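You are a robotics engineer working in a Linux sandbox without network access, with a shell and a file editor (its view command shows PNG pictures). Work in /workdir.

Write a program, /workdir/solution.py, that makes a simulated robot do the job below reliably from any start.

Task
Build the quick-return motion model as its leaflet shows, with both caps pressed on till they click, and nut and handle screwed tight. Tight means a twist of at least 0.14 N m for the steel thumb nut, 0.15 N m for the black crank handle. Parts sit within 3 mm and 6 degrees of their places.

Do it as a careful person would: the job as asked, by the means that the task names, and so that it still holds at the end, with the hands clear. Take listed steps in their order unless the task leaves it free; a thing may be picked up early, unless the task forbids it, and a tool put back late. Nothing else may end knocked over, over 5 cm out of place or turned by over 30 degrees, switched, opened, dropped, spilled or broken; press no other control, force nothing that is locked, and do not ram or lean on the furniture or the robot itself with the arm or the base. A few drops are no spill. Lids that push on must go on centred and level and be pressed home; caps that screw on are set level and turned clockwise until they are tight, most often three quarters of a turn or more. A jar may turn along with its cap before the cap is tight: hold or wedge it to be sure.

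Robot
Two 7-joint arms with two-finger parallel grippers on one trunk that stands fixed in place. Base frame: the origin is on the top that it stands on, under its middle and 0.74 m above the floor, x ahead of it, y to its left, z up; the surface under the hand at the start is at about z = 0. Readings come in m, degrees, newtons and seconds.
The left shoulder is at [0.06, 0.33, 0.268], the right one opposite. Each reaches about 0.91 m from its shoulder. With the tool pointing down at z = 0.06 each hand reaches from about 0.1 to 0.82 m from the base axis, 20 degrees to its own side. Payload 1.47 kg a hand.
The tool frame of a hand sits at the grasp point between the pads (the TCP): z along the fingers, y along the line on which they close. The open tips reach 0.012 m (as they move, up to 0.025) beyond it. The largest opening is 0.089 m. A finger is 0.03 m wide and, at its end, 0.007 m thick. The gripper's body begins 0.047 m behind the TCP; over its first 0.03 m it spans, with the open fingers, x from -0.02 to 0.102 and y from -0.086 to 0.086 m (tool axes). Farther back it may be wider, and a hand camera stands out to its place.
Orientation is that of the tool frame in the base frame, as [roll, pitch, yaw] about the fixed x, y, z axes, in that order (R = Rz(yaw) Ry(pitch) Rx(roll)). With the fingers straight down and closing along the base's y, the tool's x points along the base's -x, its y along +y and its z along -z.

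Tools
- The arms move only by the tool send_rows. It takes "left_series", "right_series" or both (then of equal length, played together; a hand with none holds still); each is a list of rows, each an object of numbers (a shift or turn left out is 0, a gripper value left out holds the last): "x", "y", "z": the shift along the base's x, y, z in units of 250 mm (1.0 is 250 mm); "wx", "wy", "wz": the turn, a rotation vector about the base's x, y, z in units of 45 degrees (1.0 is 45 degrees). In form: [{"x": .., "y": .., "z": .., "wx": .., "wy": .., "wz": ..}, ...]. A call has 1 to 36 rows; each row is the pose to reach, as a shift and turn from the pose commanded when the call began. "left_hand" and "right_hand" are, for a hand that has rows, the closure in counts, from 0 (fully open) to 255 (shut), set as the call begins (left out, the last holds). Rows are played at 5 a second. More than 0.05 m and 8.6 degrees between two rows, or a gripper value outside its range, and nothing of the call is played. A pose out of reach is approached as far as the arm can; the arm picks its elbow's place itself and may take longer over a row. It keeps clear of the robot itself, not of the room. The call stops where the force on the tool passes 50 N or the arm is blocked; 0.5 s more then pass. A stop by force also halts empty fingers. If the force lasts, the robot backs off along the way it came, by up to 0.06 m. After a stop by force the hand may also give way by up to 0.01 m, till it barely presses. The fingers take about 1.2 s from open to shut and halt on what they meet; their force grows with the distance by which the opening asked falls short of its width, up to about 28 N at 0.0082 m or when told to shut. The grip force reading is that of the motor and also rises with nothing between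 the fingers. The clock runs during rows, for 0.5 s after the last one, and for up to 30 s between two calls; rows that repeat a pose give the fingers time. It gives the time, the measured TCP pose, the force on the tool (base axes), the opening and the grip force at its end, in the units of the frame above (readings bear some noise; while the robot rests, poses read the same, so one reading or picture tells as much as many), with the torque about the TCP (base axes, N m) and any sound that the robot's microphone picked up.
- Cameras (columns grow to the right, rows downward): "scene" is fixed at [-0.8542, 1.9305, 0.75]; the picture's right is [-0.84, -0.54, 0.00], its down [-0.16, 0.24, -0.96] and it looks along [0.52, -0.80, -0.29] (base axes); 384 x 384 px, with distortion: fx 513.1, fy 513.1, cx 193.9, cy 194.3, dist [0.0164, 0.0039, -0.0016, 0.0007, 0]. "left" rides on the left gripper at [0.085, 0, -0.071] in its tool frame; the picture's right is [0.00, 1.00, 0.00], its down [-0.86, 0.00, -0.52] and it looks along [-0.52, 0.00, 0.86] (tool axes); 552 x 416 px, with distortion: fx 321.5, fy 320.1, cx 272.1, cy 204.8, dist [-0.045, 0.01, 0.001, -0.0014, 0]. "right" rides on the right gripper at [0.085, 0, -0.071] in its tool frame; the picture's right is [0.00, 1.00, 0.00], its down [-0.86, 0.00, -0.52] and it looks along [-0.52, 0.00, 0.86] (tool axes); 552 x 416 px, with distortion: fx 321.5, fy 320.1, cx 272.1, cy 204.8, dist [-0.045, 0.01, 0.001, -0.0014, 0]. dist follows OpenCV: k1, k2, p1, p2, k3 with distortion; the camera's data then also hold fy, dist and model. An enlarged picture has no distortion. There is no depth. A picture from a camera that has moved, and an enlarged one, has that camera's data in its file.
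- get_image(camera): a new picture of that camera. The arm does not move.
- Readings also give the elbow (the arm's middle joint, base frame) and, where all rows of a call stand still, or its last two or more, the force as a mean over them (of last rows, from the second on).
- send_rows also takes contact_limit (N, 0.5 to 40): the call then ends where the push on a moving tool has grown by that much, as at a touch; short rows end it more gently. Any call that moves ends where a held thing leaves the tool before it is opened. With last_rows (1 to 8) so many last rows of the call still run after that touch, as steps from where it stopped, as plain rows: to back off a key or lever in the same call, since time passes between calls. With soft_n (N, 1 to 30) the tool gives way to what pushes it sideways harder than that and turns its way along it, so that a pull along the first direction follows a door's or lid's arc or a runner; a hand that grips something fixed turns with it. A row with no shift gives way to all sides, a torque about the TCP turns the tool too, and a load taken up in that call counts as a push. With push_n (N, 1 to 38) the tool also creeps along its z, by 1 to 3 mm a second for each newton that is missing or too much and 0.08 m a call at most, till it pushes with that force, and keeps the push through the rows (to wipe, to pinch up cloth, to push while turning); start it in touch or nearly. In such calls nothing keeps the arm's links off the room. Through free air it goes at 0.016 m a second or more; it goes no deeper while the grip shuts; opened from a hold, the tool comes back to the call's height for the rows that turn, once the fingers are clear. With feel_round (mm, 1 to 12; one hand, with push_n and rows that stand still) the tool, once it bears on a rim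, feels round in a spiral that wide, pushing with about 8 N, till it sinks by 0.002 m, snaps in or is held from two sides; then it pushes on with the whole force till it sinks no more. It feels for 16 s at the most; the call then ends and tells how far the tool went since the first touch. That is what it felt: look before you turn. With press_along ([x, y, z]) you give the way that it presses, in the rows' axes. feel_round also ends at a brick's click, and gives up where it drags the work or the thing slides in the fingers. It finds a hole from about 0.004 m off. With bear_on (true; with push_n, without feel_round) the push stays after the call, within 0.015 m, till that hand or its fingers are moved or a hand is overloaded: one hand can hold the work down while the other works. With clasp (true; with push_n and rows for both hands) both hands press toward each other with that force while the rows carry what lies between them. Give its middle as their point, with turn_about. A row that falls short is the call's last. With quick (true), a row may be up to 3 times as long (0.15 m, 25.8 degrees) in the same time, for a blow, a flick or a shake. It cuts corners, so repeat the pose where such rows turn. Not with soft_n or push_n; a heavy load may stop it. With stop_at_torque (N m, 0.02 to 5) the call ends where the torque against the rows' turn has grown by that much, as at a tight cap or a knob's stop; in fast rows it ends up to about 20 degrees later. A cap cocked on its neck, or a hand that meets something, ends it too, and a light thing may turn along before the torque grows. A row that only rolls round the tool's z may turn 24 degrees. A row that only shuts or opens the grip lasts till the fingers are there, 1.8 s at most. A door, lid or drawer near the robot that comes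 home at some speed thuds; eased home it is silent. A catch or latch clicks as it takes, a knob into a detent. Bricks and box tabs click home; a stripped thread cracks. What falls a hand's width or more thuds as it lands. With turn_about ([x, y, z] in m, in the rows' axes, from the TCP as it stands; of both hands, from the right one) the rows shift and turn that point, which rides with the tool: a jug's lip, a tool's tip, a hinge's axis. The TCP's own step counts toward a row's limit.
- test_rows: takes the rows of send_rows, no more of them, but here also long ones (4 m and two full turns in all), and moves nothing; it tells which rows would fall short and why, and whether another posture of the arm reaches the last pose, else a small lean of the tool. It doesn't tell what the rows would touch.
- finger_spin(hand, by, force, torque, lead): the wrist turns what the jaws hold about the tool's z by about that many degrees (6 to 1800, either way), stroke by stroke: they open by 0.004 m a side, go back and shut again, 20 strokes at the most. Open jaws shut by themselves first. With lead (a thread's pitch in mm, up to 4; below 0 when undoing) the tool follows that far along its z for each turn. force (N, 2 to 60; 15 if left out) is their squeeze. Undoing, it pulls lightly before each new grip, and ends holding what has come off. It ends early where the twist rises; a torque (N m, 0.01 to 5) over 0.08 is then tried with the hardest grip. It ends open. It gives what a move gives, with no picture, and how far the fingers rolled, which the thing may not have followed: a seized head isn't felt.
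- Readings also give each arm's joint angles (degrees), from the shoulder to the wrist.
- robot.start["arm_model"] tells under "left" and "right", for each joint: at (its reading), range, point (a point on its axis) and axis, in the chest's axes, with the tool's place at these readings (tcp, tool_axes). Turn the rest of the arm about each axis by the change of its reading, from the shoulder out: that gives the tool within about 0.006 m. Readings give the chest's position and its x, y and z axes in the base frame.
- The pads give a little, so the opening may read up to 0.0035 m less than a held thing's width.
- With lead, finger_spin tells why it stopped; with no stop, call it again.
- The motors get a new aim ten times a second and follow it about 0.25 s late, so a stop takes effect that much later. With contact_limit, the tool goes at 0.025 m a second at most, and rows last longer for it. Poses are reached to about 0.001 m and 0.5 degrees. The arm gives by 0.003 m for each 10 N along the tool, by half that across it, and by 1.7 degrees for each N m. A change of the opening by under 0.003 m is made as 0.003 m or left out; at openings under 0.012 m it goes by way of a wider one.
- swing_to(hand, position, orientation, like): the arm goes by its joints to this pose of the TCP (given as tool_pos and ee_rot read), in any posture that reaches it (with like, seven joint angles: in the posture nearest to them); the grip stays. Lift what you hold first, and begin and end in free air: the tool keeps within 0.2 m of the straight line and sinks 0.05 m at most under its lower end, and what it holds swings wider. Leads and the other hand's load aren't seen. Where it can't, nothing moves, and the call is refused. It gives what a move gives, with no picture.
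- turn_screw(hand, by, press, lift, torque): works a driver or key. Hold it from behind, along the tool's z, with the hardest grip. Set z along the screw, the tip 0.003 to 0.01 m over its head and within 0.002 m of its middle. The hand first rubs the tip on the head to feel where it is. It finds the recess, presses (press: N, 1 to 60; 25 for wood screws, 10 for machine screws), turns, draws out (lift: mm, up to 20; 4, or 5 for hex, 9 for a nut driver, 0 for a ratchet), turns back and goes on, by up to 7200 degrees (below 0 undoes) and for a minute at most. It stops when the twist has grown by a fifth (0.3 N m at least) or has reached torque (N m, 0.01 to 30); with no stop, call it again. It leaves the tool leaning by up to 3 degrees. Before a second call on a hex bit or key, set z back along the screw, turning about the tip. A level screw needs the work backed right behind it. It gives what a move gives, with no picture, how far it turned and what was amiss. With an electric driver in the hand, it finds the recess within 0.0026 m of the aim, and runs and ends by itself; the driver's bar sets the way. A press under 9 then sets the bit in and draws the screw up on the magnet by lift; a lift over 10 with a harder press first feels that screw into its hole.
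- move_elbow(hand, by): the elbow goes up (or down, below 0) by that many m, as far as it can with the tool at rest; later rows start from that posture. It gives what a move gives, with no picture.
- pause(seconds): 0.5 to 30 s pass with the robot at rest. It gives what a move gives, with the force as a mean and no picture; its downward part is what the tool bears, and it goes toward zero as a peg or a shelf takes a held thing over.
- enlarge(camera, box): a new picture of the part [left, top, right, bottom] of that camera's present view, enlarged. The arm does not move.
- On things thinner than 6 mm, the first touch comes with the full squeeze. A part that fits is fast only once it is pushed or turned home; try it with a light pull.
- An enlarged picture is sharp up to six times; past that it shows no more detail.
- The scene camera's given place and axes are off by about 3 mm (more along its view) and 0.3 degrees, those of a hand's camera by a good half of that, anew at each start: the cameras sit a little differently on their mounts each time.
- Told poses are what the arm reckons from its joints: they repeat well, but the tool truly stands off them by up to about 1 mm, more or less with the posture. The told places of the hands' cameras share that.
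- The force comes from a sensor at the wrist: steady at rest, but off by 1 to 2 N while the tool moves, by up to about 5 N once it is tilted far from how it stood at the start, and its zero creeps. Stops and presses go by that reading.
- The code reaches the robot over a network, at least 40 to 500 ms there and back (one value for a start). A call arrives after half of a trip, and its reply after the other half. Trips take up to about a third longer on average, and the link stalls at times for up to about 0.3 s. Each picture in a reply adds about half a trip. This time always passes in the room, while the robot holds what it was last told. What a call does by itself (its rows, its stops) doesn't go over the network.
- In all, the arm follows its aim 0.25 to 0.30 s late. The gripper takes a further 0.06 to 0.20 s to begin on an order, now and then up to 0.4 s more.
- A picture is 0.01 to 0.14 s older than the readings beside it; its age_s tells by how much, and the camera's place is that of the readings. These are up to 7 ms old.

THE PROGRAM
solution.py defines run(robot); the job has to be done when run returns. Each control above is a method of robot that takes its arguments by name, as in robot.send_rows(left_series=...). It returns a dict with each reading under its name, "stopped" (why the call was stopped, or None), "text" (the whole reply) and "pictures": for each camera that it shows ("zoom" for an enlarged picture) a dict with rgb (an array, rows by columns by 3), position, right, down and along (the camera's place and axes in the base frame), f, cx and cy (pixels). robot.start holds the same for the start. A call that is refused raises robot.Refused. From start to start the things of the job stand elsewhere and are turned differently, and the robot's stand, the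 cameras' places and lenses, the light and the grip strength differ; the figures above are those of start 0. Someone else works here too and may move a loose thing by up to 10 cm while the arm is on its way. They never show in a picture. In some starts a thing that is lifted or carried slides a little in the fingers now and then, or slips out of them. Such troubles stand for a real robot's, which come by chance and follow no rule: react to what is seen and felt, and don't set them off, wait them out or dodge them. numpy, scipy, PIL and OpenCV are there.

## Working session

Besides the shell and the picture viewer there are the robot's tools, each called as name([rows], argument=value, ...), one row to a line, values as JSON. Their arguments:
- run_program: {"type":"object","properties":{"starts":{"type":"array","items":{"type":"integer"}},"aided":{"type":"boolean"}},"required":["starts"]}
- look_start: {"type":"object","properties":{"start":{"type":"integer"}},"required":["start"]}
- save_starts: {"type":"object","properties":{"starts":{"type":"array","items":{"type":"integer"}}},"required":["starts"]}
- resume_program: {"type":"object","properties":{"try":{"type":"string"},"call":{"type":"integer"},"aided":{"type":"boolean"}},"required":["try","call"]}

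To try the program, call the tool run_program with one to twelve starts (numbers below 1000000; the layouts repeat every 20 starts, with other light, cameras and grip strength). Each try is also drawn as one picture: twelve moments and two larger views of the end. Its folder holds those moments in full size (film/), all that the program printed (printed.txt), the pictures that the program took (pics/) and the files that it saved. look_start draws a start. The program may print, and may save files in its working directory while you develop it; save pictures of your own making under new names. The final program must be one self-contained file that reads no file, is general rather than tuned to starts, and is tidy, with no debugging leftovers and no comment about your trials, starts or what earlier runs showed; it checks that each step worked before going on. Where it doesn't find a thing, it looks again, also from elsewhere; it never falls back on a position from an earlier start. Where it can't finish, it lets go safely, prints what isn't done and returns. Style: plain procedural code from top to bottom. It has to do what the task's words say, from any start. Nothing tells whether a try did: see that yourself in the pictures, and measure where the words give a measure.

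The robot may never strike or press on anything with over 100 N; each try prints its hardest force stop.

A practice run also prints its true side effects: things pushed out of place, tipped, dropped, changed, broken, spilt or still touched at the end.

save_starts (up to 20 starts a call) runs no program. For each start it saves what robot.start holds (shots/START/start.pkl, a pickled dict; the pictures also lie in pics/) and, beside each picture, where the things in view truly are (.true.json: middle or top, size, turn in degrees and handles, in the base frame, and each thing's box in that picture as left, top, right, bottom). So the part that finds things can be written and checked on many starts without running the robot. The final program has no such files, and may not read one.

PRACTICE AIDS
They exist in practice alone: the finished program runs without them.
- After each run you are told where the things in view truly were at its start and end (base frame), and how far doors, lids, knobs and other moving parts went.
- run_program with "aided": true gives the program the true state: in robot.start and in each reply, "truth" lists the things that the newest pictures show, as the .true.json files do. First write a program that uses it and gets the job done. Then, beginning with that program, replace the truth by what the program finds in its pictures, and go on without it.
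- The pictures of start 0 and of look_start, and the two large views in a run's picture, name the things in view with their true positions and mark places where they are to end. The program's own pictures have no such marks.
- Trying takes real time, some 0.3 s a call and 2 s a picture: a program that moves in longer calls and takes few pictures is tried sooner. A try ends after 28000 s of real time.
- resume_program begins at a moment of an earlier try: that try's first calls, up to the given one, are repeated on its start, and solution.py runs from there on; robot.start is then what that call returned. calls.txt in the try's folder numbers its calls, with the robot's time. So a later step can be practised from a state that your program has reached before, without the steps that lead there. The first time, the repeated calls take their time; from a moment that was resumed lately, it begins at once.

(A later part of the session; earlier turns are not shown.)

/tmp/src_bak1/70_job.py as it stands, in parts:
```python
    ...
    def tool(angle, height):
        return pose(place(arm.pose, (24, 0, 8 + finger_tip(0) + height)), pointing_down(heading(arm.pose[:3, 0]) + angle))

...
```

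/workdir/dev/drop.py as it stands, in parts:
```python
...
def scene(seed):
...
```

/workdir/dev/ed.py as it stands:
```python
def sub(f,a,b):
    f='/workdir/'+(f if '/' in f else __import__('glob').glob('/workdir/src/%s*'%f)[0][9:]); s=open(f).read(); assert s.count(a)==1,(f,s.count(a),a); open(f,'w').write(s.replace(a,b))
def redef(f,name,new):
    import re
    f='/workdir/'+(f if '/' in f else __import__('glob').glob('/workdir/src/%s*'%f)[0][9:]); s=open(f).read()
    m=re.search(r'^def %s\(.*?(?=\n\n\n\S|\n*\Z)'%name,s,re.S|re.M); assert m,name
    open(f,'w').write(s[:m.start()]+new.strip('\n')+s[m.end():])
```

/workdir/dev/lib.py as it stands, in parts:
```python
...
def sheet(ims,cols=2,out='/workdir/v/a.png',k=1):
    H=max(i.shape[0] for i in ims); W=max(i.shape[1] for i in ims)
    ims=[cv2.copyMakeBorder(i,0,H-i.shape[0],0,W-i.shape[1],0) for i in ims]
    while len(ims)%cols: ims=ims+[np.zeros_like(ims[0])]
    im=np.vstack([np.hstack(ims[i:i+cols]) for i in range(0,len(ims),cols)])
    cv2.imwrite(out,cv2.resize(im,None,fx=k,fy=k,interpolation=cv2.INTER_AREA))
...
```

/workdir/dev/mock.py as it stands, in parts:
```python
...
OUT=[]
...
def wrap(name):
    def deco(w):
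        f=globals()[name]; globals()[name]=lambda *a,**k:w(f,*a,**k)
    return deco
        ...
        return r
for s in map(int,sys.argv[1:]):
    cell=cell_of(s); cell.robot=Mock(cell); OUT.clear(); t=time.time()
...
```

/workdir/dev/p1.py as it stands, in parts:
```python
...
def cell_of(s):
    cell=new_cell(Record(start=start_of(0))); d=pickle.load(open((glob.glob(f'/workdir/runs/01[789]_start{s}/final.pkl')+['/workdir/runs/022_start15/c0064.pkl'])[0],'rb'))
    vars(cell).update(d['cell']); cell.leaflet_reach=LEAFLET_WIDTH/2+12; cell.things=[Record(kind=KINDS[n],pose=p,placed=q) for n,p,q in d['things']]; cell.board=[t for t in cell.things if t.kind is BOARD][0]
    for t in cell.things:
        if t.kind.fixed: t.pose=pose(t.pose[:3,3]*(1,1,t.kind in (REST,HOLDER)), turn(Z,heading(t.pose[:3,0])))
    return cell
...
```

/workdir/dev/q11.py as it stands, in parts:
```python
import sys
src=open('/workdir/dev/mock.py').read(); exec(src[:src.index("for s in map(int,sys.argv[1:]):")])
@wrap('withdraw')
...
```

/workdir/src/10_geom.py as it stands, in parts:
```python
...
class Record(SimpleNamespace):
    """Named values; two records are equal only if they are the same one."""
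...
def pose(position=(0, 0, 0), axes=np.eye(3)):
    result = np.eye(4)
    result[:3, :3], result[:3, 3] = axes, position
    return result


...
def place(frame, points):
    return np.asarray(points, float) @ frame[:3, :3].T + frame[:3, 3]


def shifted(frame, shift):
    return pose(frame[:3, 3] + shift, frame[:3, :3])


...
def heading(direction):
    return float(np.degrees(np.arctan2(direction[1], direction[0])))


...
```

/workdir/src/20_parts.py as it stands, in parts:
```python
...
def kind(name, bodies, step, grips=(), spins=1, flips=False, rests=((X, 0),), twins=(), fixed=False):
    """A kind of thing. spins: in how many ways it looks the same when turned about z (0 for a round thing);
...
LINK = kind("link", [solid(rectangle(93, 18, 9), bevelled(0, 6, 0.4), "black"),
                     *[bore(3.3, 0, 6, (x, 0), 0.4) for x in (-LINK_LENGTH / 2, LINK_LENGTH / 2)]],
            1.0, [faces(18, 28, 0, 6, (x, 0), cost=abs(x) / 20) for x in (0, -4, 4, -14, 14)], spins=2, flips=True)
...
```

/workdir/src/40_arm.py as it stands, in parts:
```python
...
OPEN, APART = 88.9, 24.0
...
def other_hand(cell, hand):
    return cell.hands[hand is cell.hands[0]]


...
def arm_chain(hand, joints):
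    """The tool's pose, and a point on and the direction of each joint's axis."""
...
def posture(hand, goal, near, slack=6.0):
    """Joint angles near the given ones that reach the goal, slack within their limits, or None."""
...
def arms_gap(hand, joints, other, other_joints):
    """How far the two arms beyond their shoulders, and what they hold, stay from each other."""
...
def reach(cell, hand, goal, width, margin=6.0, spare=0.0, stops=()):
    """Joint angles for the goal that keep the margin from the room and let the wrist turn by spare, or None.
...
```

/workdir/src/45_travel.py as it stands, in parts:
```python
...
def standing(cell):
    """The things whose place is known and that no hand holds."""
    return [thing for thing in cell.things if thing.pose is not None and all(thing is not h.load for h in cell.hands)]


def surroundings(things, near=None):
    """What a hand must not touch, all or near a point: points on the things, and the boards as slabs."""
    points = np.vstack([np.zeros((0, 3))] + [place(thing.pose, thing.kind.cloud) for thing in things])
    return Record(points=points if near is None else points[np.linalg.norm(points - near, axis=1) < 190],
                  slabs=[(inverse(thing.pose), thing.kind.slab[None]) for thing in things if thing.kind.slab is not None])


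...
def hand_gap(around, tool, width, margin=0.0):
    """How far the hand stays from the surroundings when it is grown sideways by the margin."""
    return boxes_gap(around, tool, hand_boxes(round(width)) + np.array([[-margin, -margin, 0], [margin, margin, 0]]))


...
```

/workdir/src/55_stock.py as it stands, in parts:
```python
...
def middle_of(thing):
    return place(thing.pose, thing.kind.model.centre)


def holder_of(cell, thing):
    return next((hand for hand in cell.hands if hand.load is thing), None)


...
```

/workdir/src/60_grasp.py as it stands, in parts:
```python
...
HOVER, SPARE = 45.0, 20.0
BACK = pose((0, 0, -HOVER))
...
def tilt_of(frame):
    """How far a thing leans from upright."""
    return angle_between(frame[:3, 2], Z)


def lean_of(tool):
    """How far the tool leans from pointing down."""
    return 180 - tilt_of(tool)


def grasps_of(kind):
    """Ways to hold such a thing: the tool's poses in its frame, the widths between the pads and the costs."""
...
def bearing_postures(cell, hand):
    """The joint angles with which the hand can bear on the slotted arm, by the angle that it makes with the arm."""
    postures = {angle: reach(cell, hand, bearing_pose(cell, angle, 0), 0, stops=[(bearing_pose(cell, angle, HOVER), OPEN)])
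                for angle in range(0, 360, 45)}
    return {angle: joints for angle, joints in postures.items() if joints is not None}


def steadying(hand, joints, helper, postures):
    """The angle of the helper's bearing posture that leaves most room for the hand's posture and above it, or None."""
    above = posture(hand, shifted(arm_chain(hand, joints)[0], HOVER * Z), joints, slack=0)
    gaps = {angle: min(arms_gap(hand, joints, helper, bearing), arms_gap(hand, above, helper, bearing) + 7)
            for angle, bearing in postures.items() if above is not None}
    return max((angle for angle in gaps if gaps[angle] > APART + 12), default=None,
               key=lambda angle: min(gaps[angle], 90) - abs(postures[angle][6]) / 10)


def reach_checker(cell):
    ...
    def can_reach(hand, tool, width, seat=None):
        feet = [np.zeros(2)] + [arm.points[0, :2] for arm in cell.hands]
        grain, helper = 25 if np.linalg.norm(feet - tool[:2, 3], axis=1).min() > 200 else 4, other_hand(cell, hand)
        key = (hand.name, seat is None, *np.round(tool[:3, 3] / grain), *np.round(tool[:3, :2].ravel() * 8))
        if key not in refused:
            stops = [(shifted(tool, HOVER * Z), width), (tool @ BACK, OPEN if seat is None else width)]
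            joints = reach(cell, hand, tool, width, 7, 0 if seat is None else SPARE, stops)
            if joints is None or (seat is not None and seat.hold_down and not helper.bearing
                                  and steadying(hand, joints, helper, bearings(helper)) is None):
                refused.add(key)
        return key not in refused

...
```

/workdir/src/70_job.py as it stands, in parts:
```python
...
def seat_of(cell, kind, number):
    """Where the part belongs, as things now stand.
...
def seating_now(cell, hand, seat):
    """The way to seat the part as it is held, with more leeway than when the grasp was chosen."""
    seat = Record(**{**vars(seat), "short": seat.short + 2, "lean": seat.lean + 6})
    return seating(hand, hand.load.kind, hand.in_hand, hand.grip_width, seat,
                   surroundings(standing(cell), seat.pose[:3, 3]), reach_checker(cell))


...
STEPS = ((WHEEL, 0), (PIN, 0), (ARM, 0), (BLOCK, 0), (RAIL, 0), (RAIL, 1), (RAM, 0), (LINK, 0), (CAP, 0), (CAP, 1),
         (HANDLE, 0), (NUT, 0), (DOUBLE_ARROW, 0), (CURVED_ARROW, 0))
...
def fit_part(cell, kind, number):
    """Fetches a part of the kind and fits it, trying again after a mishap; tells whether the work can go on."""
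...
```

```bash
cd /workdir; grep -n "final @ BACK" src/45_travel.py; grep -n "above = posture" src/60_grasp.py; ps aux | grep -E "drop.py|mock.py" | grep -v grep; (timeout 540 python3 dev/drop.py 60 60 > /tmp/d1.txt 2>&1 &); timeout 540 python3 dev/drop.py 1100 60 > /tmp/d2.txt 2>&1; sleep 2; wc -l /tmp/d1.txt /tmp/d2.txt; cat /tmp/d1.txt /tmp/d2.txt | grep -E "FAIL|\[[a-zA-Z]|Error" | cut -c1-230
```

```text
163:    final, stops = (goal, []) if final is None else (final, [(goal, hand.width), (final @ BACK, hand.width)])
53:    above = posture(hand, shifted(arm_chain(hand, joints)[0], HOVER * Z), joints, slack=0)
  53 /tmp/d1.txt
  23 /tmp/d2.txt
  76 total
61 ok L8 guide rail t90 [ 211. -188.    6.] 11s r0.9p90 l4.0p15 [gap 97 -17 set_fingers [328.  -3. 207.] l90 [ 32. -12.   0. 169. 139.  72. 105.]]
64 ok L10 curved arrow t90 [ 441. -299.   16.] 31s r1.8+11p90 [no hand_over] lay 90 shove True [-13. -23.   0.] l1.7
67 ok L15 guide rail t90 [ 235. -388.   14.] 50s r0.9p90 l3.9p165 [gap 97 -20 set_fingers [328.  -3. 207.] l90 [ 32. -12.   0. 169. 139.  72. 105.]] lay 175 r1.1p180
71 FAIL False L19 slide block t0 [284. -64.  21.] 10s shove True [ 18. -18.   0.] shove False [0. 0. 0.]
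82 ok L14 curved arrow t90 [ 458. -313.   24.] 60s r0.8p90 [no hand_over] lay 90 shove True [26.  0.  0.] r2.0
83 ok L14 guide rail t90 [287. -98.  22.] 15s r1.3p90 l5.2p30 [gap 123 -21 set_fingers [377. -38. 207.] l90 [ 18.  -7.   0. 164. 126.  76. -72.]]
89 ok L17 push cap t90 [278.  36.   8.] 12s r3.0+7p90 [no hand_over] lay 90 r4.5p90 25 r0.7
93 ok L19 curved arrow t90 [ 444. -232.   16.] 47s r1.3p90 [no hand_over] lay 90 shove True [-13. -23.   0.] l1.7
95 ok L8 link t0 [ 240. -363.   11.] 21s r2.6 [Tr arm397] r3.3 [Tr arm410] r3.9 lay 0 l3.1
106 ok L10 curved arrow t90 [ 276. -268.   16.] 45s r1.3p90 [no hand_over] lay 90 shove True [-13. -23.   0.] l1.7
1101 ok L4 double arrow t90 [ 273. -291.   22.] 51s r1.3p90 [no hand_over] lay 90 shove True [-13. -23.   0.] l1.3
1102 FAIL False L7 link t0 [ 319. -409.   11.] 38s r2.6+11 lay 0 r1.5 r2.1 l1.6 lay 0 l1.3 l1.8 r1.6 lay 0 r1.3 r1.5 r2.1 lay 0
1104 FAIL LATE L18 timing pin t90 [303. 212.  16.] 120s shove True [-13. -23.   0.] shove True [13. 23.  0.]
1106 ok L5 crank handle t0 [438. 277.  19.] 1s l0.4 [gap 145 3 lift_off [324. -12. 142.] l0 [ 52.  -0.   0. 133.   0.  48.  -7.]]
1111 ok L16 double arrow t90 [ 363. -417.   22.] 35s r1.4p90 [no hand_over] lay 90 shove True [-13. -23.   0.] l1.4
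1116 ok L4 curved arrow t90 [447. -86.  16.] 40s r3.7+7p90 [no hand_over] lay 90 shove True [26.  0.  0.] r1.7
1120 ok L12 guide rail t90 [ 359. -120.   14.] 3s r1.0p90 l2.5p180 [gap 48 -17 set_fingers [378. -36. 207.] l90 [ 18.  -7.   0. 164. 126.  76. -72.]]
```

```bash
cd /workdir; cat > dev/q14.py <<'E'
import sys; seed=int(sys.argv[1]); sys.argv=sys.argv[:1]
exec(open('/workdir/dev/drop.py').read())
s,cell,k,n,th=scene(seed)
def picture(name):
    im=np.full((900,1300,3),255,np.uint8)
    def px(p): return np.c_[650-(p[:,1]-cell.middle)*1.0,800-p[:,0]*1.0].astype(int)
    for t in standing(cell):
        P=place(t.pose,t.kind.cloud); 
        for (u,v),z in zip(px(P),P[:,2]): cv2.circle(im,(u,v),1,(0,0,255) if t is th else (int(min(255,z*4)),120,0),-1)
    for h in cell.hands: cv2.circle(im,tuple(map(int,px(h.points[:1])[0])),52,(0,0,0),2)
    cv2.imwrite(name,im[250:850])
picture('/workdir/v/a.png')
@wrap('choose_grasp')
def _(f,cell,thing,usable,purpose,can_reach):
    t=time.time(); st=[0,0]
    def p2(*a):
        r=purpose(*a); st[0]+=1; st[1]+=r is not None; return r
    cr=[0,0]
    def c2(*a):
        r=can_reach(*a); cr[0]+=1; cr[1]+=r; return r
    r=f(cell,thing,usable,p2,c2); print('  choose %.1fs'%(time.time()-t),'reach',cr,'purpose',st,r and (r.hand.name,round(r.cost,1),place(r.frame,(0,0,0)).round(),round(lean_of(r.frame))),flush=True); return r
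@wrap('next_move')
def _(f,cell,thing,number):
    print('move',middle_of(thing).round(),'tilt %.0f head %.0f'%(tilt_of(thing.pose),heading(thing.pose[:3,0])),holder_of(cell,thing) is not None,OUT[-2:],flush=True); return f(cell,thing,number)
seat=seat_of(cell,k,n); print(k.name,'seat',seat.pose[:3,3],heading(seat.pose[:3,0]),'middle',cell.middle)
signal.alarm(250); print(fit_part(cell,k,n))
E
(timeout 300 python3 dev/q14.py 1104 > /tmp/q1104.txt 2>&1 &) ; sleep 20; timeout 300 python3 dev/q14.py 1102 | head -50; timeout 300 python3 dev/q14.py 71; cat /tmp/q1104.txt
```

```text
link seat [250.99 -88.84  46.  ] -72.35353484827172 middle -40.48190556687496
move [ 319. -409.   11.] tilt 0 head 137 False []
  choose 1.0s reach [12, 12] purpose [12, 0] None
  choose 0.7s reach [2, 2] purpose [2, 2] ('right', np.float64(2.6), array([-14.,   0.,  27.]), 0)
move [ 319. -409.   11.] tilt 0 head 137 True ['r2.6+11']
move [ 310. -310.   11.] tilt 0 head -176 False ['lay', '0']
  choose 2.3s reach [88, 84] purpose [84, 0] None
  choose 0.5s reach [2, 1] purpose [1, 1] ('right', np.float64(1.5), array([-4.,  0., 27.]), 0)
move [ 310. -310.   11.] tilt 0 head -176 True ['0', 'r1.5']
move [ 310. -310.   11.] tilt 0 head -176 False ['lay', '0']
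  choose 2.3s reach [88, 84] purpose [84, 0] None
  choose 0.5s reach [4, 1] purpose [1, 1] ('right', np.float64(2.1), array([-4.,  0., 27.]), 0)
move [ 310. -310.   11.] tilt 0 head -176 True ['0', 'r2.1']
move [390. 240.  11.] tilt 0 head -120 False ['lay', '0']
  choose 2.4s reach [88, 88] purpose [88, 0] None
  choose 0.5s reach [1, 1] purpose [1, 1] ('left', np.float64(1.6), array([ 0.,  0., 27.]), 0)
move [390. 240.  11.] tilt 0 head -120 True ['0', 'l1.6']
move [390. 240.  11.] tilt 0 head 165 False ['lay', '0']
  choose 2.2s reach [96, 66] purpose [66, 0] None
  choose 0.4s reach [1, 1] purpose [1, 1] ('left', np.float64(1.3), array([ 0.,  0., 27.]), 0)
move [390. 240.  11.] tilt 0 head 165 True ['0', 'l1.3']
move [230. 120.   3.] tilt 0 head 129 False ['lay', '0']
  choose 3.0s reach [88, 88] purpose [88, 0] None
  choose 0.5s reach [1, 1] purpose [1, 1] ('left', np.float64(1.3), array([ 0.,  0., 27.]), 0)
move [230. 120.   3.] tilt 0 head 129 True ['0', 'l1.3']
move [230. 120.   3.] tilt 0 head 129 False ['lay', '0']
  choose 3.0s reach [88, 88] purpose [88, 0] None
  choose 0.5s reach [1, 1] purpose [1, 1] ('left', np.float64(1.3), array([ 0.,  0., 27.]), 0)
move [230. 120.   3.] tilt 0 head 129 True ['0', 'l1.3']
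move [230. 120.   3.] tilt 0 head 129 False ['lay', '0']
  choose 3.0s reach [88, 88] purpose [88, 0] None
  choose 0.5s reach [1, 1] purpose [1, 1] ('left', np.float64(1.8), array([ 0.,  0., 27.]), 0)
move [230. 120.   3.] tilt 0 head 129 True ['0', 'l1.8']
move [ 410. -180.    3.] tilt 0 head 124 False ['lay', '0']
  choose 3.9s reach [80, 80] purpose [80, 0] None
  choose 0.6s reach [1, 1] purpose [1, 1] ('right', np.float64(1.6), array([ 0.,  0., 27.]), 0)
move [ 410. -180.    3.] tilt 0 head 124 True ['0', 'r1.6']
move [ 410. -180.    3.] tilt 0 head -157 False ['lay', '0']
  choose 3.9s reach [96, 68] purpose [68, 0] None
  choose 0.5s reach [1, 1] purpose [1, 1] ('right', np.float64(1.3), array([ 0.,  0., 27.]), 0)
move [ 410. -180.    3.] tilt 0 head -157 True ['0', 'r1.3']
move [ 310. -310.   11.] tilt 0 head -176 False ['lay', '0']
  choose 2.3s reach [88, 84] purpose [84, 0] None
  choose 0.4s reach [2, 1] purpose [1, 1] ('right', np.float64(1.5), array([-4.,  0., 27.]), 0)
move [ 310. -310.   11.] tilt 0 head -176 True ['0', 'r1.5']
move [ 310. -310.   11.] tilt 0 head -176 False ['lay', '0']
  choose 2.2s reach [88, 84] purpose [84, 0] None
  choose 0.5s reach [4, 1] purpose [1, 1] ('right', np.float64(2.1), array([-4.,  0., 27.]), 0)
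move [ 310. -310.   11.] tilt 0 head -176 True ['0', 'r2.1']
False
slide block seat [ 343.29 -118.09   37.  ] -79.26839267027454 middle -146.50141684918322
move [284. -64.  21.] tilt 0 head -148 False []
  choose 0.7s reach [0, 0] purpose [0, 0] None
  choose 1.8s reach [0, 0] purpose [0, 0] None
  choose 0.0s reach [0, 0] purpose [0, 0] None
  choose 1.8s reach [0, 0] purpose [0, 0] None
move [302. -83.  21.] tilt 0 head -148 False ['shove True [ 18. -18.   0.]']
  choose 0.7s reach [0, 0] purpose [0, 0] None
  choose 1.8s reach [0, 0] purpose [0, 0] None
  choose 0.0s reach [0, 0] purpose [0, 0] None
  choose 1.8s reach [0, 0] purpose [0, 0] None
False
timing pin seat [294.99 -69.22   8.  ] 3.1813420373093053 middle -66.55364572369564
move [303. 212.  16.] tilt 90 head -19 False []
  choose 0.9s reach [0, 0] purpose [0, 0] None
  choose 3.7s reach [0, 0] purpose [0, 0] None
  choose 0.0s reach [0, 0] purpose [0, 0] None
  choose 3.7s reach [0, 0] purpose [0, 0] None
move [290. 189.  16.] tilt 90 head -19 False ['shove True [-13. -23.   0.]']
  choose 0.8s reach [0, 0] purpose [0, 0] None
  choose 3.6s reach [0, 0] purpose [0, 0] None
  choose 0.0s reach [0, 0] purpose [0, 0] None
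  choose 3.6s reach [0, 0] purpose [0, 0] None
move [303. 212.  16.] tilt 90 head -19 False ['shove True [-13. -23.   0.]', 'shove True [13. 23.  0.]']
  choose 0.9s reach [0, 0] purpose [0, 0] None
  choose 3.9s reach [0, 0] purpose [0, 0] None
  choose 0.0s reach [0, 0] purpose [0, 0] None
  choose 3.8s reach [0, 0] purpose [0, 0] None
move [290. 189.  16.] tilt 90 head -19 False ['shove True [13. 23.  0.]', 'shove True [-13. -23.   0.]']
  choose 0.9s reach [0, 0] purpose [0, 0] None
  choose 3.6s reach [0, 0] purpose [0, 0] None
  choose 0.0s reach [0, 0] purpose [0, 0] None
  choose 3.6s reach [0, 0] purpose [0, 0] None
move [303. 212.  16.] tilt 90 head -19 False ['shove True [-13. -23.   0.]', 'shove True [13. 23.  0.]']
  choose 0.9s reach [0, 0] purpose [0, 0] None
  choose 3.7s reach [0, 0] purpose [0, 0] None
  choose 0.0s reach [0, 0] purpose [0, 0] None
  choose 3.8s reach [0, 0] purpose [0, 0] None
move [290. 189.  16.] tilt 90 head -19 False ['shove True [13. 23.  0.]', 'shove True [-13. -23.   0.]']
  choose 0.9s reach [0, 0] purpose [0, 0] None
  choose 3.7s reach [0, 0] purpose [0, 0] None
  choose 0.0s reach [0, 0] purpose [0, 0] None
  choose 3.6s reach [0, 0] purpose [0, 0] None
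move [303. 212.  16.] tilt 90 head -19 False ['shove True [-13. -23.   0.]', 'shove True [13. 23.  0.]']
  choose 0.9s reach [0, 0] purpose [0, 0] None
  choose 3.8s reach [0, 0] purpose [0, 0] None
  choose 0.0s reach [0, 0] purpose [0, 0] None
  choose 3.8s reach [0, 0] purpose [0, 0] None
move [290. 189.  16.] tilt 90 head -19 False ['shove True [13. 23.  0.]', 'shove True [-13. -23.   0.]']
  choose 0.8s reach [0, 0] purpose [0, 0] None
  choose 3.6s reach [0, 0] purpose [0, 0] None
  choose 0.0s reach [0, 0] purpose [0, 0] None
  choose 3.6s reach [0, 0] purpose [0, 0] None
move [303. 212.  16.] tilt 90 head -19 False ['shove True [-13. -23.   0.]', 'shove True [13. 23.  0.]']
  choose 0.9s reach [0, 0] purpose [0, 0] None
```

```bash
cd /workdir; pkill -f q14.py; cat > dev/q15.py <<'E'
import sys; seeds=list(map(int,sys.argv[1:])); sys.argv=sys.argv[:1]
exec(open('/workdir/dev/drop.py').read())
ims=[]
for seed in seeds:
    s,cell,k,n,th=scene(seed); c=middle_of(th)
    im=np.full((600,600,3),255,np.uint8)
    def px(p): return np.c_[300-(p[:,1]-c[1])*2.0,300-(p[:,0]-c[0])*2.0].astype(int)
    for t in sorted(standing(cell),key=lambda t:middle_of(t)[2]):
        P=place(t.pose,t.kind.cloud); P=P[np.argsort(P[:,2])]
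        for (u,v),z in zip(px(P),P[:,2]): cv2.circle(im,(int(u),int(v)),2,(0,0,255) if t is th else (int(min(255,z*4)),140,0),-1)
    ims.append(im)
sheet(ims)
E
python3 dev/q15.py 71 1104; cat src/20_parts.py
```

```text
# ---------------------------------------------------------------- the kit

BOARD_TOP, TRAY_TOP = 16.0, 8.0
AXLE, PIVOT, TIMING_HOLE = np.array([-30.0, 32.0]), np.array([-130.0, 32.0]), np.array([-30.0, -1.0])
CRANK, ARM_LENGTH, LINK_LENGTH = 22.0, 205.0, 75.0
RAM_TRACK, RAIL_TRACKS, RAIL_MIDDLE, ARROW_PLACE = 84.0, (64.5, 103.5), -36.0, (136.0, -36.0)
WHEEL_LEVEL, ARM_LEVEL, LINK_LEVEL = 19.0, 37.0, 46.0


def stud(bottom, shoulder, top, at):
    return solid(None, [(4, bottom), (4, shoulder - 0.5), (3.5, shoulder), (3, shoulder + 0.01), (3, top - 1), (2, top)],
                 "steel", at, (1, 1))


def polar(radius, angle, centre=(0, 0)):
    return arc(centre, radius, angle, angle, 1)[0]


def board_bodies():
    rail_pegs = [(x, RAIL_MIDDLE + y) for x in RAIL_TRACKS for y in (-48, 48)]
    arrow_pegs = [np.add(ARROW_PLACE, (0, y)) for y in (-22, 22)] + [polar(64, a, AXLE) for a in (-125, -80)]
    return [solid(rectangle(316, 212, 4), [(0, 0), (0, BOARD_TOP - 0.6), (-0.6, BOARD_TOP)], "white"),
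            solid(None, [(12, BOARD_TOP), (12, WHEEL_LEVEL)], "black", AXLE, (1, 1)), peg(4, WHEEL_LEVEL, 35, AXLE),
            solid(None, [(13, BOARD_TOP), (13, ARM_LEVEL - 0.3), (12.7, ARM_LEVEL)], "black", PIVOT, (1, 1)),
            stud(ARM_LEVEL, 46, 56, PIVOT),
            solid(None, [(3.15, 6), (3.15, BOARD_TOP - 0.3), (3.45, BOARD_TOP)], None, TIMING_HOLE, (1, 1), True),
            *[peg(3, BOARD_TOP, 28, at) for at in rail_pegs], *[peg(2.5, BOARD_TOP, 25, at) for at in arrow_pegs]]


def wheel_bodies():
    return [solid(None, bevelled(0, 8, 0.4, 44), "blue"),
            solid(rectangle(46, 24, 12), [(0, 8), (0, 17.7), (-0.3, 18)], "blue", (CRANK / 2, 0), (1, 1)),
            stud(18, 28, 38, (CRANK, 0)), bore(4.25, 0, 18), bore(3.25, 0, 8, (-33, 0))]


def arm_bodies():
    half = np.vstack([arc((ARM_LENGTH, 0), 10, 0, 90, 7), arc((134, 9.5), 8, 3.6, 90, 6),
                      arc((66, 9.5), 8, 90, 176.4, 6), arc((0, 0), 10, 90, 180, 7)])
    return [solid(np.vstack([half, half[-2:0:-1] * (1, -1)]), bevelled(0, 8, 0.4), "yellow"),
            peg(3, 8, 23, (ARM_LENGTH, 0)), bore(4.25, 0, 8, bevel=0.4),
            solid(rectangle(68.4, 20.8), bevelled(0, 8, -0.4), None, (100.2, 0), hole=True)]


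def block_bodies():
    lower = [(-1.1, 0), (-0.85, 0.25), (-0.85, 1.15), (-0.5, 1.16), (0, 1.65)]
    return [solid(rectangle(20, 20), lower + [(grow, 10 - z) for grow, z in lower[::-1]], "brass"), bore(4.28, 0, 10)]


def double_arrow_bodies():
    half = np.array([(54, 0), (32, 14), (32, 6.5), (-32, 6.5), (-32, 14)])
    return [solid(np.vstack([half, -half]), bevelled(0, 12, 0.3), "red"), *[bore(2.8, 0, 12, (x, 0)) for x in (-22, 22)]]


def curved_arrow_bodies():
    outline = np.vstack([arc((0, 0), 70.5, -135, -68.7, 16), polar(78.2, -68.7), polar(66.3, -47.3), polar(49.8, -68.7),
                         arc((0, 0), 57.5, -68.7, -135, 16)])
    return [solid(outline, bevelled(0, 12, 0.3), "red"), *[bore(2.8, 0, 12, polar(64, a)) for a in (-125, -80)]]


def faces(width, length, bottom, top, at=(0, 0), angle=0.0, cost=0.0, roll=0.0):
    """Two opposite faces that the fingers can take; they run along the x axis of the frame."""
    spots = np.meshgrid(np.linspace(-length / 2, length / 2, 7), [0], np.linspace(-0.45, 0.45, 9) * (top - bottom))
    return Record(frame=pose((*at, (bottom + top) / 2), turn(Z, angle) @ turn(X, roll)), width=width, length=length,
                  cost=cost, spots=np.reshape(spots, (3, -1)).T)


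def round_faces(radius, bottom, top):
    return [faces(2 * radius, 0, bottom, top, angle=angle) for angle in range(0, 180, 15)]


def top_and_bottom(height, length, breadth, at=(0, 0), angle=0.0):
    """The top and the bottom of a part as faces to take it by when it lies on its side."""
    return faces(height, length, (height - breadth) / 2, (height + breadth) / 2, at, angle, roll=90)


def kind(name, bodies, step, grips=(), spins=1, flips=False, rests=((X, 0),), twins=(), fixed=False):
    """A kind of thing. spins: in how many ways it looks the same when turned about z (0 for a round thing);
    flips: it is the same upside down; rests: the turns that lay it on a side on which it can rest;
    twins: the turns, with shifts along x, after which it has nearly the same outline."""
    model = shape(bodies, step)
    turns = [turn(Z, 360 / (spins or 24) * i) for i in range(spins or 24)]
    turns += [turn(X, 180) @ rotation for rotation in turns if flips]
    points = np.vstack([model.edge[model.crease], model.skin])
    slab = np.array([model.bounds[0], (*model.bounds[1, :2], bodies[0].profile[-1, 1])]) if model.radius > 150 else None
    if slab is not None:
        points = points[(points[:, 2] > slab[1, 2] + 0.1) | (np.arange(len(points)) < model.crease.sum())]
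    cloud = points[np.unique(np.floor(points / 1.6), axis=0, return_index=True)[1]]
    return Record(name=name, model=model, grips=grips, spins=spins, flips=flips, fixed=fixed, slab=slab, cloud=cloud,
                  rests=[turn(*rest) for rest in rests], grasps=None,
                  twins=[shifted(turned_about(np.eye(4), model.centre, turn(axis, angle)), x * X) for axis, angle, x in twins],
                  alike=[turned_about(np.eye(4), model.centre * flips, rotation) for rotation in turns])


FACE_OR_SIDE, EITHER_FACE, ANY_WAY = ((X, 0), (X, 90)), ((X, 0), (X, 180)), ((X, 0), (X, 90), (X, 180))
BOARD = kind("motion board", board_bodies(), 1.5, fixed=True)
TRAY = kind("parts board", [solid(rectangle(260, 320), [(0, 0), (0, TRAY_TOP - 0.8), (-0.8, TRAY_TOP)], "sky")], 3.0, spins=2, fixed=True)
REST = kind("wooden rest", [solid(rectangle(28, 8), [(0, 0), (0, 10)], "wood")], 1.0, spins=2, fixed=True)
HOLDER = kind("pin holder", [solid(None, [(8, 0), (8, 19)], "wood"), bore(3.5, 0, 19)], 1.0, spins=0, fixed=True)
TRAY_FITTINGS = ([(HOLDER, (92, -1.7)), (REST, (-87.3, 73.3)), (REST, (-87.3, -76.7))],
                 [(REST, (78, -62)), (REST, (78, -108))])
LEAFLET_WIDTH, LEAFLET_LEAN = 420.0, 27.0
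WHEEL = kind("crank wheel", wheel_bodies(), 1.5, [faces(24, 22, 8, 18, (CRANK / 2, 0))], rests=EITHER_FACE)
PIN = kind("timing pin", [solid(None, [(8, 19), (8, 34), (7, 35)], "orange"),
                          solid(None, [(1.8, 0), (3, 1.2), (3, 19)], "steel", ends=(-1, -1))],
           0.7, round_faces(8, 19, 34), spins=0, rests=ANY_WAY)
ARM = kind("slotted arm", arm_bodies(), 1.5,
           [faces(35, 28, 0, 8, (x, 0), cost=cost) for x, cost in ((100, 0), (84, 0.1), (116, 0.2))]
           + [faces(20, 28, 0, 8, (x, 0), cost=cost) for x, cost in ((38, 0.6), (162, 0.9))],
           rests=EITHER_FACE, twins=[(Z, 180, 0), (Z, 180, 4.6), (Z, 180, -4.6), (Z, 0, 4.6), (Z, 0, -4.6)])
BLOCK = kind("slide block", block_bodies(), 0.7, [faces(20, 19, 1.5, 8.5, angle=a) for a in (0, 90)] + [top_and_bottom(10, 18, 18)],
             spins=4, flips=True, rests=FACE_OR_SIDE)
RAIL = kind("guide rail", [solid(rectangle(128, 12, 1), bevelled(0, 14, 0.5), "steel"),
                           *[bore(3.2, 0, 14, (x, 0), 0.5) for x in (-48, 48)]],
            1.0, [faces(12, 28, 0, 14, (x, 0), cost=abs(x) / 40) for x in (0, -18, 18, -36, 36)]
            + [top_and_bottom(14, 28, 12, (x, 0)) for x in (-48, 48)],
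            spins=2, flips=True, rests=FACE_OR_SIDE, twins=[(X, 90, 0)])
RAM = kind("ram", [solid(rectangle(44, 26), [(-0.3, 0), (0, 0.3), (0, 29.2), (-0.8, 30)], "green"), peg(3, 30, 44)],
           1.0, [faces(26, 28, 14, 29), faces(44, 25, 14, 29, angle=90, cost=0.3)], spins=2,
           rests=((X, 0), (X, 90), (Y, 90)))
LINK = kind("link", [solid(rectangle(93, 18, 9), bevelled(0, 6, 0.4), "black"),
                     *[bore(3.3, 0, 6, (x, 0), 0.4) for x in (-LINK_LENGTH / 2, LINK_LENGTH / 2)]],
            1.0, [faces(18, 28, 0, 6, (x, 0), cost=abs(x) / 20) for x in (0, -4, 4, -14, 14)], spins=2, flips=True)
CAP = kind("push cap", [solid(None, [(7.5, 0), (8, 0.5), (8, 11.5), (6.5, 13)], "white"),
                        solid(None, [(3.7, 0), (3.1, 0.6), (3.1, 9)], None, ends=(-1, -1), hole=True)],
           0.7, round_faces(8, 0.5, 11.5) + [top_and_bottom(13, 12, 12)], spins=0, rests=ANY_WAY, twins=[(X, 180, 0)])
NUT = kind("thumb nut", [solid(None, bevelled(3, 13, 0.3, 10.7), "steel"),
                         solid(None, [(7, 0), (7.5, 0.5), (7.5, 3)], "steel", ends=(-1, -1)), bore(3.3, 0, 13, bevel=0.7)],
           0.7, round_faces(10.7, 3, 13) + [top_and_bottom(13, 13, 13)], spins=0, rests=ANY_WAY, twins=[(X, 180, 0)])
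HANDLE = kind("crank handle", [solid(None, [(12.6, 0), (12.9, 0.3), (12.9, 10.8), (12.4, 11.1), (12.4, 19), (9.4, 22)],
                                     "black"),
                               solid(None, [(3.9, 0), (3.3, 0.6), (3.3, 12)], None, ends=(-1, -1), hole=True)],
              0.7, round_faces(12.9, 0.5, 19) + [top_and_bottom(22, 17, 17)], spins=0, rests=ANY_WAY, twins=[(X, 180, 0)])
DOUBLE_ARROW = kind("double arrow", double_arrow_bodies(), 1.0,
                    [faces(13, 28, 0, 12, (x, 0), cost=abs(x) / 30) for x in (0, -8, 8, -14, 14)]
                    + [faces(13, 10, 0, 12, (x, 0), cost=1.5) for x in (-21, -17, 17, 21)]
                    + [top_and_bottom(12, 28, 13, (x, 0)) for x in (0, -18, 18)], spins=2, flips=True, rests=FACE_OR_SIDE)
CURVED_ARROW = kind("curved arrow", curved_arrow_bodies(), 1.0,
                    [faces(14.6, 28, 0, 12, polar(63.2, a), a + 90, abs(a + 100) / 40) for a in range(-120, -85, 5)]
                    + [top_and_bottom(12, 28, 12, polar(63.2, a), a + 90) for a in (-115, -100, -85)],
                    rests=(*ANY_WAY, (X, -90)))
```

View /workdir/v/a.png

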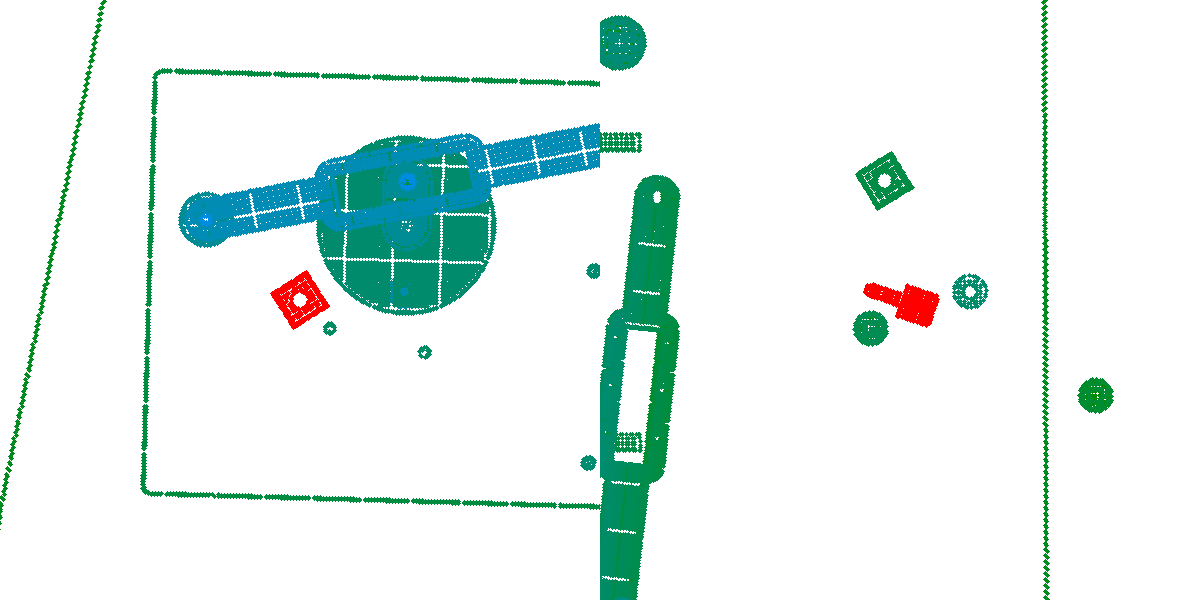

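```bash
cd /workdir; cat dev/p1.py | head -30; cat > dev/q16.py <<'E'
import sys; ls=list(map(int,sys.argv[1:])); sys.argv=sys.argv[:1]
src=open('/workdir/dev/mock.py').read(); exec(src[:src.index("for s in map(int,sys.argv[1:]):")])
for s in ls:
    cell=cell_of(s); out=[]
    for k,n in STEPS:
        th=[t for t in cell.things if t.kind is k and not t.placed][0]; seat=seat_of(cell,k,n)
        if seat.hold_down:
            F,W,C=grasps_of(k); pitch=np.degrees(np.arccos(np.clip(np.abs(F[:,2,2]) if k.flips else -F[:,2,2],-1,1)))
            around=surroundings([o for o in standing(cell) if o is not th],seat.pose[:3,3])
            for h in cell.hands:
                o=other_hand(cell,h); B=bearing_postures(cell,o); best={}; seen=set()
                for i in np.flatnonzero((pitch<seat.lean)&(C<C.min()+1.2)):
                    for a in k.alike[::1 if k is LINK else 2]:
                        T=seat.pose@a@F[i]; key=(*np.round(T[:3,3]/12),*np.round(T[:3,:2].ravel()*8))
                        if lean_of(T)>seat.lean or key in seen or hand_gap(around,shifted(T,seat.short*Z),W[i]+6,0.3)<0.7: continue
                        seen.add(key); j=reach(cell,h,T,W[i]+6,7,SPARE,[(shifted(T,HOVER*Z),W[i]+6),(T@BACK,W[i]+6)])
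                        if j is None: continue
                        ab=posture(h,shifted(T,HOVER*Z),j); g=max([min(arms_gap(h,j,o,b),arms_gap(h,ab,o,b)+7) for b in B.values()],default=-99)
                        best[round(lean_of(T))]=max(best.get(round(lean_of(T)),-99),round(g))
                out.append('%s %s %s B%d'%(k.name[-4:],h.name[0],dict(sorted(best.items())),len(B)))
        th.pose=seat.pose; th.placed=True
    print(s,' | '.join(out),flush=True)
E
(timeout 560 python3 dev/q16.py 0 1 2 3 4 5 6 7 8 9 > /tmp/a1.txt 2>&1 &); timeout 560 python3 dev/q16.py 10 11 12 13 14 15 16 17 18 19 > /tmp/a2.txt 2>&1; sleep 15; cat /tmp/a1.txt /tmp/a2.txt
```

```text
exec(open('/workdir/dev/lib.py').read())
KINDS={k.name:k for k in list(NAMES.values())+[REST,HOLDER]}
def cell_of(s):
    cell=new_cell(Record(start=start_of(0))); d=pickle.load(open((glob.glob(f'/workdir/runs/01[789]_start{s}/final.pkl')+['/workdir/runs/022_start15/c0064.pkl'])[0],'rb'))
    vars(cell).update(d['cell']); cell.leaflet_reach=LEAFLET_WIDTH/2+12; cell.things=[Record(kind=KINDS[n],pose=p,placed=q) for n,p,q in d['things']]; cell.board=[t for t in cell.things if t.kind is BOARD][0]
    for t in cell.things:
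        if t.kind.fixed: t.pose=pose(t.pose[:3,3]*(1,1,t.kind in (REST,HOLDER)), turn(Z,heading(t.pose[:3,0])))
    return cell
if __name__=='__main__':
  for s in map(int,sys.argv[1:]):
    cell=cell_of(s); out=[]
    for k,n in STEPS:
        th=[t for t in cell.things if t.kind is k and not t.placed][0]; seat=seat_of(cell,k,n); t=time.time(); p=plan_pick(cell,th,seat)
        if p is None: out.append('%s NONE(%.0f) %.0fs'%(k.name[-5:],tilt_of(th.pose),time.time()-t))
        else:
            w=seating(p.hand,k,inverse(p.frame),p.width,seat,surroundings([o for o in cell.things if o is not th],seat.pose[:3,3]),reach_checker(cell))
            out.append('%s %s%.1f+%d p%.0f %s %.0fs'%(k.name[-5:],p.hand.name[0],p.cost,p.opening-p.width,lean_of(p.frame),'LAY(%.0f)'%tilt_of(th.pose) if w is None else 's%d'%w.short,time.time()-t))
        th.pose=seat.pose; th.placed=True
    print(s,' | '.join(out))
0 link l {0: -96, 15: -65, 30: -32} B8 | link r {0: 31, 15: 42, 30: 48} B8 |  cap l {0: -52} B8 |  cap r {0: 58} B8
1 link l {0: -94, 15: -71, 30: -37} B8 | link r {0: 31, 15: 42, 30: 48} B8 |  cap l {0: -47} B8 |  cap r {0: 62} B8
2 link l {0: 28, 15: 41, 30: 48} B8 | link r {0: 31, 15: 42, 30: 33} B8 |  cap l {0: 16} B8 |  cap r {0: 58} B8
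3 link l {0: 31, 15: 42, 30: 48} B8 | link r {0: 20, 15: 28, 30: 30} B8 |  cap l {0: 53} B8 |  cap r {0: 58} B8
4 link l {0: -87, 15: -63, 30: -34} B8 | link r {0: 24, 15: 42, 30: 48} B7 |  cap l {0: -32} B8 |  cap r {0: 58} B7
5 link l {0: -94, 15: -52, 30: -9} B8 | link r {0: 31, 15: 42, 30: 48} B8 |  cap l {0: -34} B8 |  cap r {0: 62} B8
6 link l {0: -99, 15: -81, 30: -55} B8 | link r {0: 31, 15: 42, 30: 23} B8 |  cap l {0: -63} B8 |  cap r {0: 62} B8
7 link l {0: 19, 15: 40, 30: 48} B8 | link r {0: 31, 15: 42, 30: 41} B8 |  cap l {0: -3} B8 |  cap r {0: 62} B8
8 link l {0: 24, 15: 41, 30: 48} B8 | link r {0: 31, 15: 42, 30: 37} B8 |  cap l {0: 12} B8 |  cap r {0: 62} B8
9 link l {0: -99, 15: -71, 30: -53} B8 | link r {0: 31, 15: 42, 30: 22} B8 |  cap l {0: -58} B8 |  cap r {0: 60} B8
10 link l {0: 31, 15: 42, 30: 48} B8 | link r {0: 31, 15: 42, 30: 48} B7 |  cap l {0: 62} B8 |  cap r {0: 41} B7
11 link l {0: -98, 15: -56, 30: -14} B8 | link r {0: 31, 15: 42, 30: 44} B8 |  cap l {0: -44} B8 |  cap r {0: 62} B8
12 link l {0: -91, 15: -65, 30: -35} B8 | link r {0: 31, 15: 42, 30: 48} B8 |  cap l {0: -79} B8 |  cap r {0: 61} B8
13 link l {0: -88, 15: -61, 30: -31} B8 | link r {0: 31, 15: 42, 30: 48} B8 |  cap l {0: -26} B8 |  cap r {0: 62} B8
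14 link l {0: -91, 15: -66, 30: -35} B8 | link r {0: 31, 15: 42, 30: 48} B7 |  cap l {0: -32} B8 |  cap r {0: 62} B7
15 link l {0: -99, 15: -64, 30: -36} B7 | link r {0: 31, 15: 42, 30: 30} B8 |  cap l {0: -36} B7 |  cap r {0: 62} B8
16 link l {0: -70, 15: -43, 30: -20} B8 | link r {0: 35, 15: 42, 30: 28} B8 |  cap l {0: -10} B8 |  cap r {0: 58} B8
17 link l {0: -99, 15: -65, 30: -41} B7 | link r {0: 30, 15: 42, 30: 22} B8 |  cap l {0: -41} B7 |  cap r {0: 62} B8
18 link l {0: 31, 15: 42, 30: 48} B8 | link r {0: 31, 15: 42, 30: 48} B7 |  cap l {0: 60} B8 |  cap r {0: 46} B7
19 link l {0: -99, 15: -67, 30: -40} B7 | link r {0: 30, 15: 42, 30: 23} B8 |  cap l {0: -41} B7 |  cap r {0: 62} B8
```

```bash
cd /workdir; for d in runs/03[0-8]_start*; do echo -n "$(basename $d): "; awk '/inspect link True/{f=1} f&&/ plan /{print; f=0}' $d/log.txt | cut -c1-110 | tr '\n' ';' ; echo; done | cut -c1-240 | tail -40
```

```text
030_start1: 
031_start2: 
032_start1:  326  470  plan right cost 1.57 open +18 pitch 15 lean 15 yaw -4 at [ 1.6 -0.  -2.8] cpu 0.6;
033_start1:  324  470  plan right cost 1.57 open +18 pitch 15 lean 15 yaw -3 at [ 1.6 -0.  -2.8] cpu 0.6;
034_start1: 
035_start43:  479  721  plan left cost 3.01 open +18 pitch 15 lean 15 yaw 167 at [ 4.9  0.  -0.4] cpu 3.1;
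035_start44:  354  535  plan right cost 1.90 open +18 pitch 15 lean 14 yaw -2 at [-5.6  0.  -2.8] cpu 0.8;
035_start46:  326  526  plan right cost 1.52 open +18 pitch 15 lean 15 yaw 176 at [ 1.6  0.  -2.8] cpu 0.5; 368  600  plan right cost 2.51 open +11 pitch 0 lean 0 yaw -7 at [0.  0.  1.5] cpu 0.6; 418  682  plan right cost 0.94 open +18 pitc
035_start47:  335  441  plan right cost 1.31 open +18 pitch 15 lean 15 yaw 0 at [-1.6  0.  -2.8] cpu 0.4;
035_start49:  327  409  plan right cost 1.52 open +18 pitch 15 lean 15 yaw -180 at [-1.6  0.  -2.8] cpu 0.5;
035_start50:  341  541  plan right cost 1.24 open +18 pitch 15 lean 15 yaw 0 at [ 2.1  0.  -4.7] cpu 0.4;
036_start42:  388  596  plan right cost 1.22 open +18 pitch 15 lean 15 yaw 5 at [-1.6  0.  -2.8] cpu 0.4;
036_start48:  398  507  plan right cost 1.08 open +18 pitch 15 lean 15 yaw -1 at [-2.1  0.  -4.7] cpu 0.5;
036_start51:  425  734  plan right cost 1.44 open +18 pitch 15 lean 15 yaw -175 at [-2.1  0.  -4.7] cpu 0.7;
036_start52:   75  106  plan left cost 4.01 open +18 pitch 30 lean 30 yaw -43 at [ 7.2  0.  16.4] cpu 5.8; 317  442  plan right cost 2.06 open +18 pitch 15 lean 15 yaw 4 at [-5.2  0.  -1.3] cpu 0.9;
036_start53:  420  584  plan right cost 1.36 open +11 pitch 0 lean 0 yaw 0 at [ 0.  0. -3.] cpu 0.4;
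036_start63:  363  568  plan left cost 2.18 open +18 pitch 15 lean 15 yaw 167 at [ 2.1  0.  -4.7] cpu 2.0;
037_start54:  362  513  plan right cost 1.70 open +18 pitch 15 lean 15 yaw 0 at [-1.6  0.  -2.8] cpu 0.4;
037_start55:   94  144  plan right cost 1.70 open +18 pitch 0 lean 0 yaw 22 at [11.   0.   8.5] cpu 0.5; 368  588  plan None cpu 0.1; 397  642  plan None cpu 0.0;
037_start56:   79   93  plan left cost 0.93 open +18 pitch 0 lean 0 yaw 0 at [11.   0.   8.5] cpu 0.2; 401  517  plan None cpu 0.1;
037_start57: 
037_start58:  157  169  plan right cost 2.40 open +18 pitch 0 lean 0 yaw -5 at [20.   0.   8.5] cpu 3.0;
037_start59:  151  168  plan left cost 1.22 open +18 pitch 0 lean 0 yaw -44 at [11.   0.   8.5] cpu 0.2; 405  506  plan right cost 1.59 open +18 pitch 15 lean 15 yaw 180 at [-1.6  0.  -2.8] cpu 0.5;
038_start60:  319  565  plan right cost 2.03 open +18 pitch 15 lean 15 yaw -7 at [ 5.2 -0.  -1.3] cpu 1.0;
038_start61:  325  472  plan right cost 2.03 open +18 pitch 15 lean 15 yaw -4 at [ 5.2 -0.  -1.3] cpu 1.0;
038_start75:  318  584  plan right cost 1.42 open +18 pitch 15 lean 15 yaw 1 at [ 5.6  0.  -2.8] cpu 0.6; 324  594  plan right cost 2.13 open +18 pitch 15 lean 15 yaw 1 at [-2.1  0.  -4.7] cpu 0.3;
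038_start76:  346  416  plan right cost 1.63 open +18 pitch 15 lean 15 yaw 180 at [-1.6  0.  -2.8] cpu 0.8;
038_start77:  371  519  plan right cost 1.69 open +18 pitch 15 lean 15 yaw -8 at [-5.2  0.  -1.3] cpu 0.6;
038_start78:  344  518  plan right cost 1.63 open +18 pitch 15 lean 15 yaw 10 at [-1.6  0.  -2.8] cpu 0.5;awk: fatal: cannot open file `runs/030_start1/log.txt' for reading: No such file or directory
awk: fatal: cannot open file `runs/031_start2/log.txt' for reading: No such file or directory
awk: fatal: cannot open file `runs/034_start1/log.txt' for reading: No such file or directory
```

```bash
cd /workdir; rm -rf /tmp/src_bak7; cp -r src /tmp/src_bak7; cat > /tmp/e.py <<'E'
exec(open('/workdir/dev/ed.py').read())
redef('60','steadying','''def steadying(hand, joints, helper, postures):
    """The angle of the helper's bearing posture that leaves most room for the hand's posture and above it, or None."""
    above, shut = posture(hand, shifted(arm_chain(hand, joints)[0], HOVER * Z), joints, slack=0), altered(helper, width=0)
    gaps = {angle: min(arms_gap(hand, joints, shut, bearing), arms_gap(hand, above, shut, bearing) + 7)
            for angle, bearing in postures.items() if above is not None}
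    return max((angle for angle in gaps if gaps[angle] > APART + 12), default=None,
               key=lambda angle: min(gaps[angle], 90) - abs(postures[angle][6]) / 10)
''')
sub('60','''        grain, helper = 25 if np.linalg.norm(feet - tool[:2, 3], axis=1).min() > 200 else 4, other_hand(cell, hand)
''','''        helped, helper = seat is not None and seat.hold_down, other_hand(cell, hand)
        grain = 4 if helped or np.linalg.norm(feet - tool[:2, 3], axis=1).min() < 200 else 25
''')
sub('60','''            if joints is None or (seat is not None and seat.hold_down and not helper.bearing
                                  and steadying(hand, joints, helper, bearings(helper)) is None):
''','''            if joints is None or (helped and not helper.bearing and steadying(hand, joints, helper, bearings(helper)) is None):
''')
sub('70','''    seat = Record(**{**vars(seat), "short": seat.short + 2, "lean": seat.lean + 6})
''','''    seat = altered(seat, short=seat.short + 2, lean=seat.lean + 6)
''')
E
python3 /tmp/e.py; sed -n 1,40p src/10_geom.py; grep -n "vars(" src/*.py
```

```text
"""Builds the quick-return motion model. Lengths are in mm, angles in degrees, poses are 4 x 4 matrices."""
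import bisect
import contextlib
import functools
import itertools
from types import SimpleNamespace

import cv2
import numpy as np
from scipy.spatial import cKDTree
from scipy.spatial.transform import Rotation

X, Y, Z = np.eye(3)
CROSSES = np.cross(np.eye(3)[:, None], np.eye(3)).transpose(0, 2, 1)


class Record(SimpleNamespace):
    """Named values; two records are equal only if they are the same one."""
    __eq__, __ne__, __hash__ = object.__eq__, object.__ne__, object.__hash__


# ---------------------------------------------------------------- poses

def unit(v):
    v = np.asarray(v, float)
    return v / np.maximum(np.linalg.norm(v, axis=-1, keepdims=True), 1e-12)


def cross_matrix(vectors):
    """The matrices that take the cross product with the vectors."""
    return np.tensordot(vectors, CROSSES, 1)


def turn(axis, angle):
    """The rotation about the axis; or, for several axes and angles, the rotations."""
    cross, angle = cross_matrix(unit(axis)), np.radians(angle)[..., None, None]
    return np.eye(3) + np.sin(angle) * cross + (1 - np.cos(angle)) * cross @ cross


def pose(position=(0, 0, 0), axes=np.eye(3)):
```

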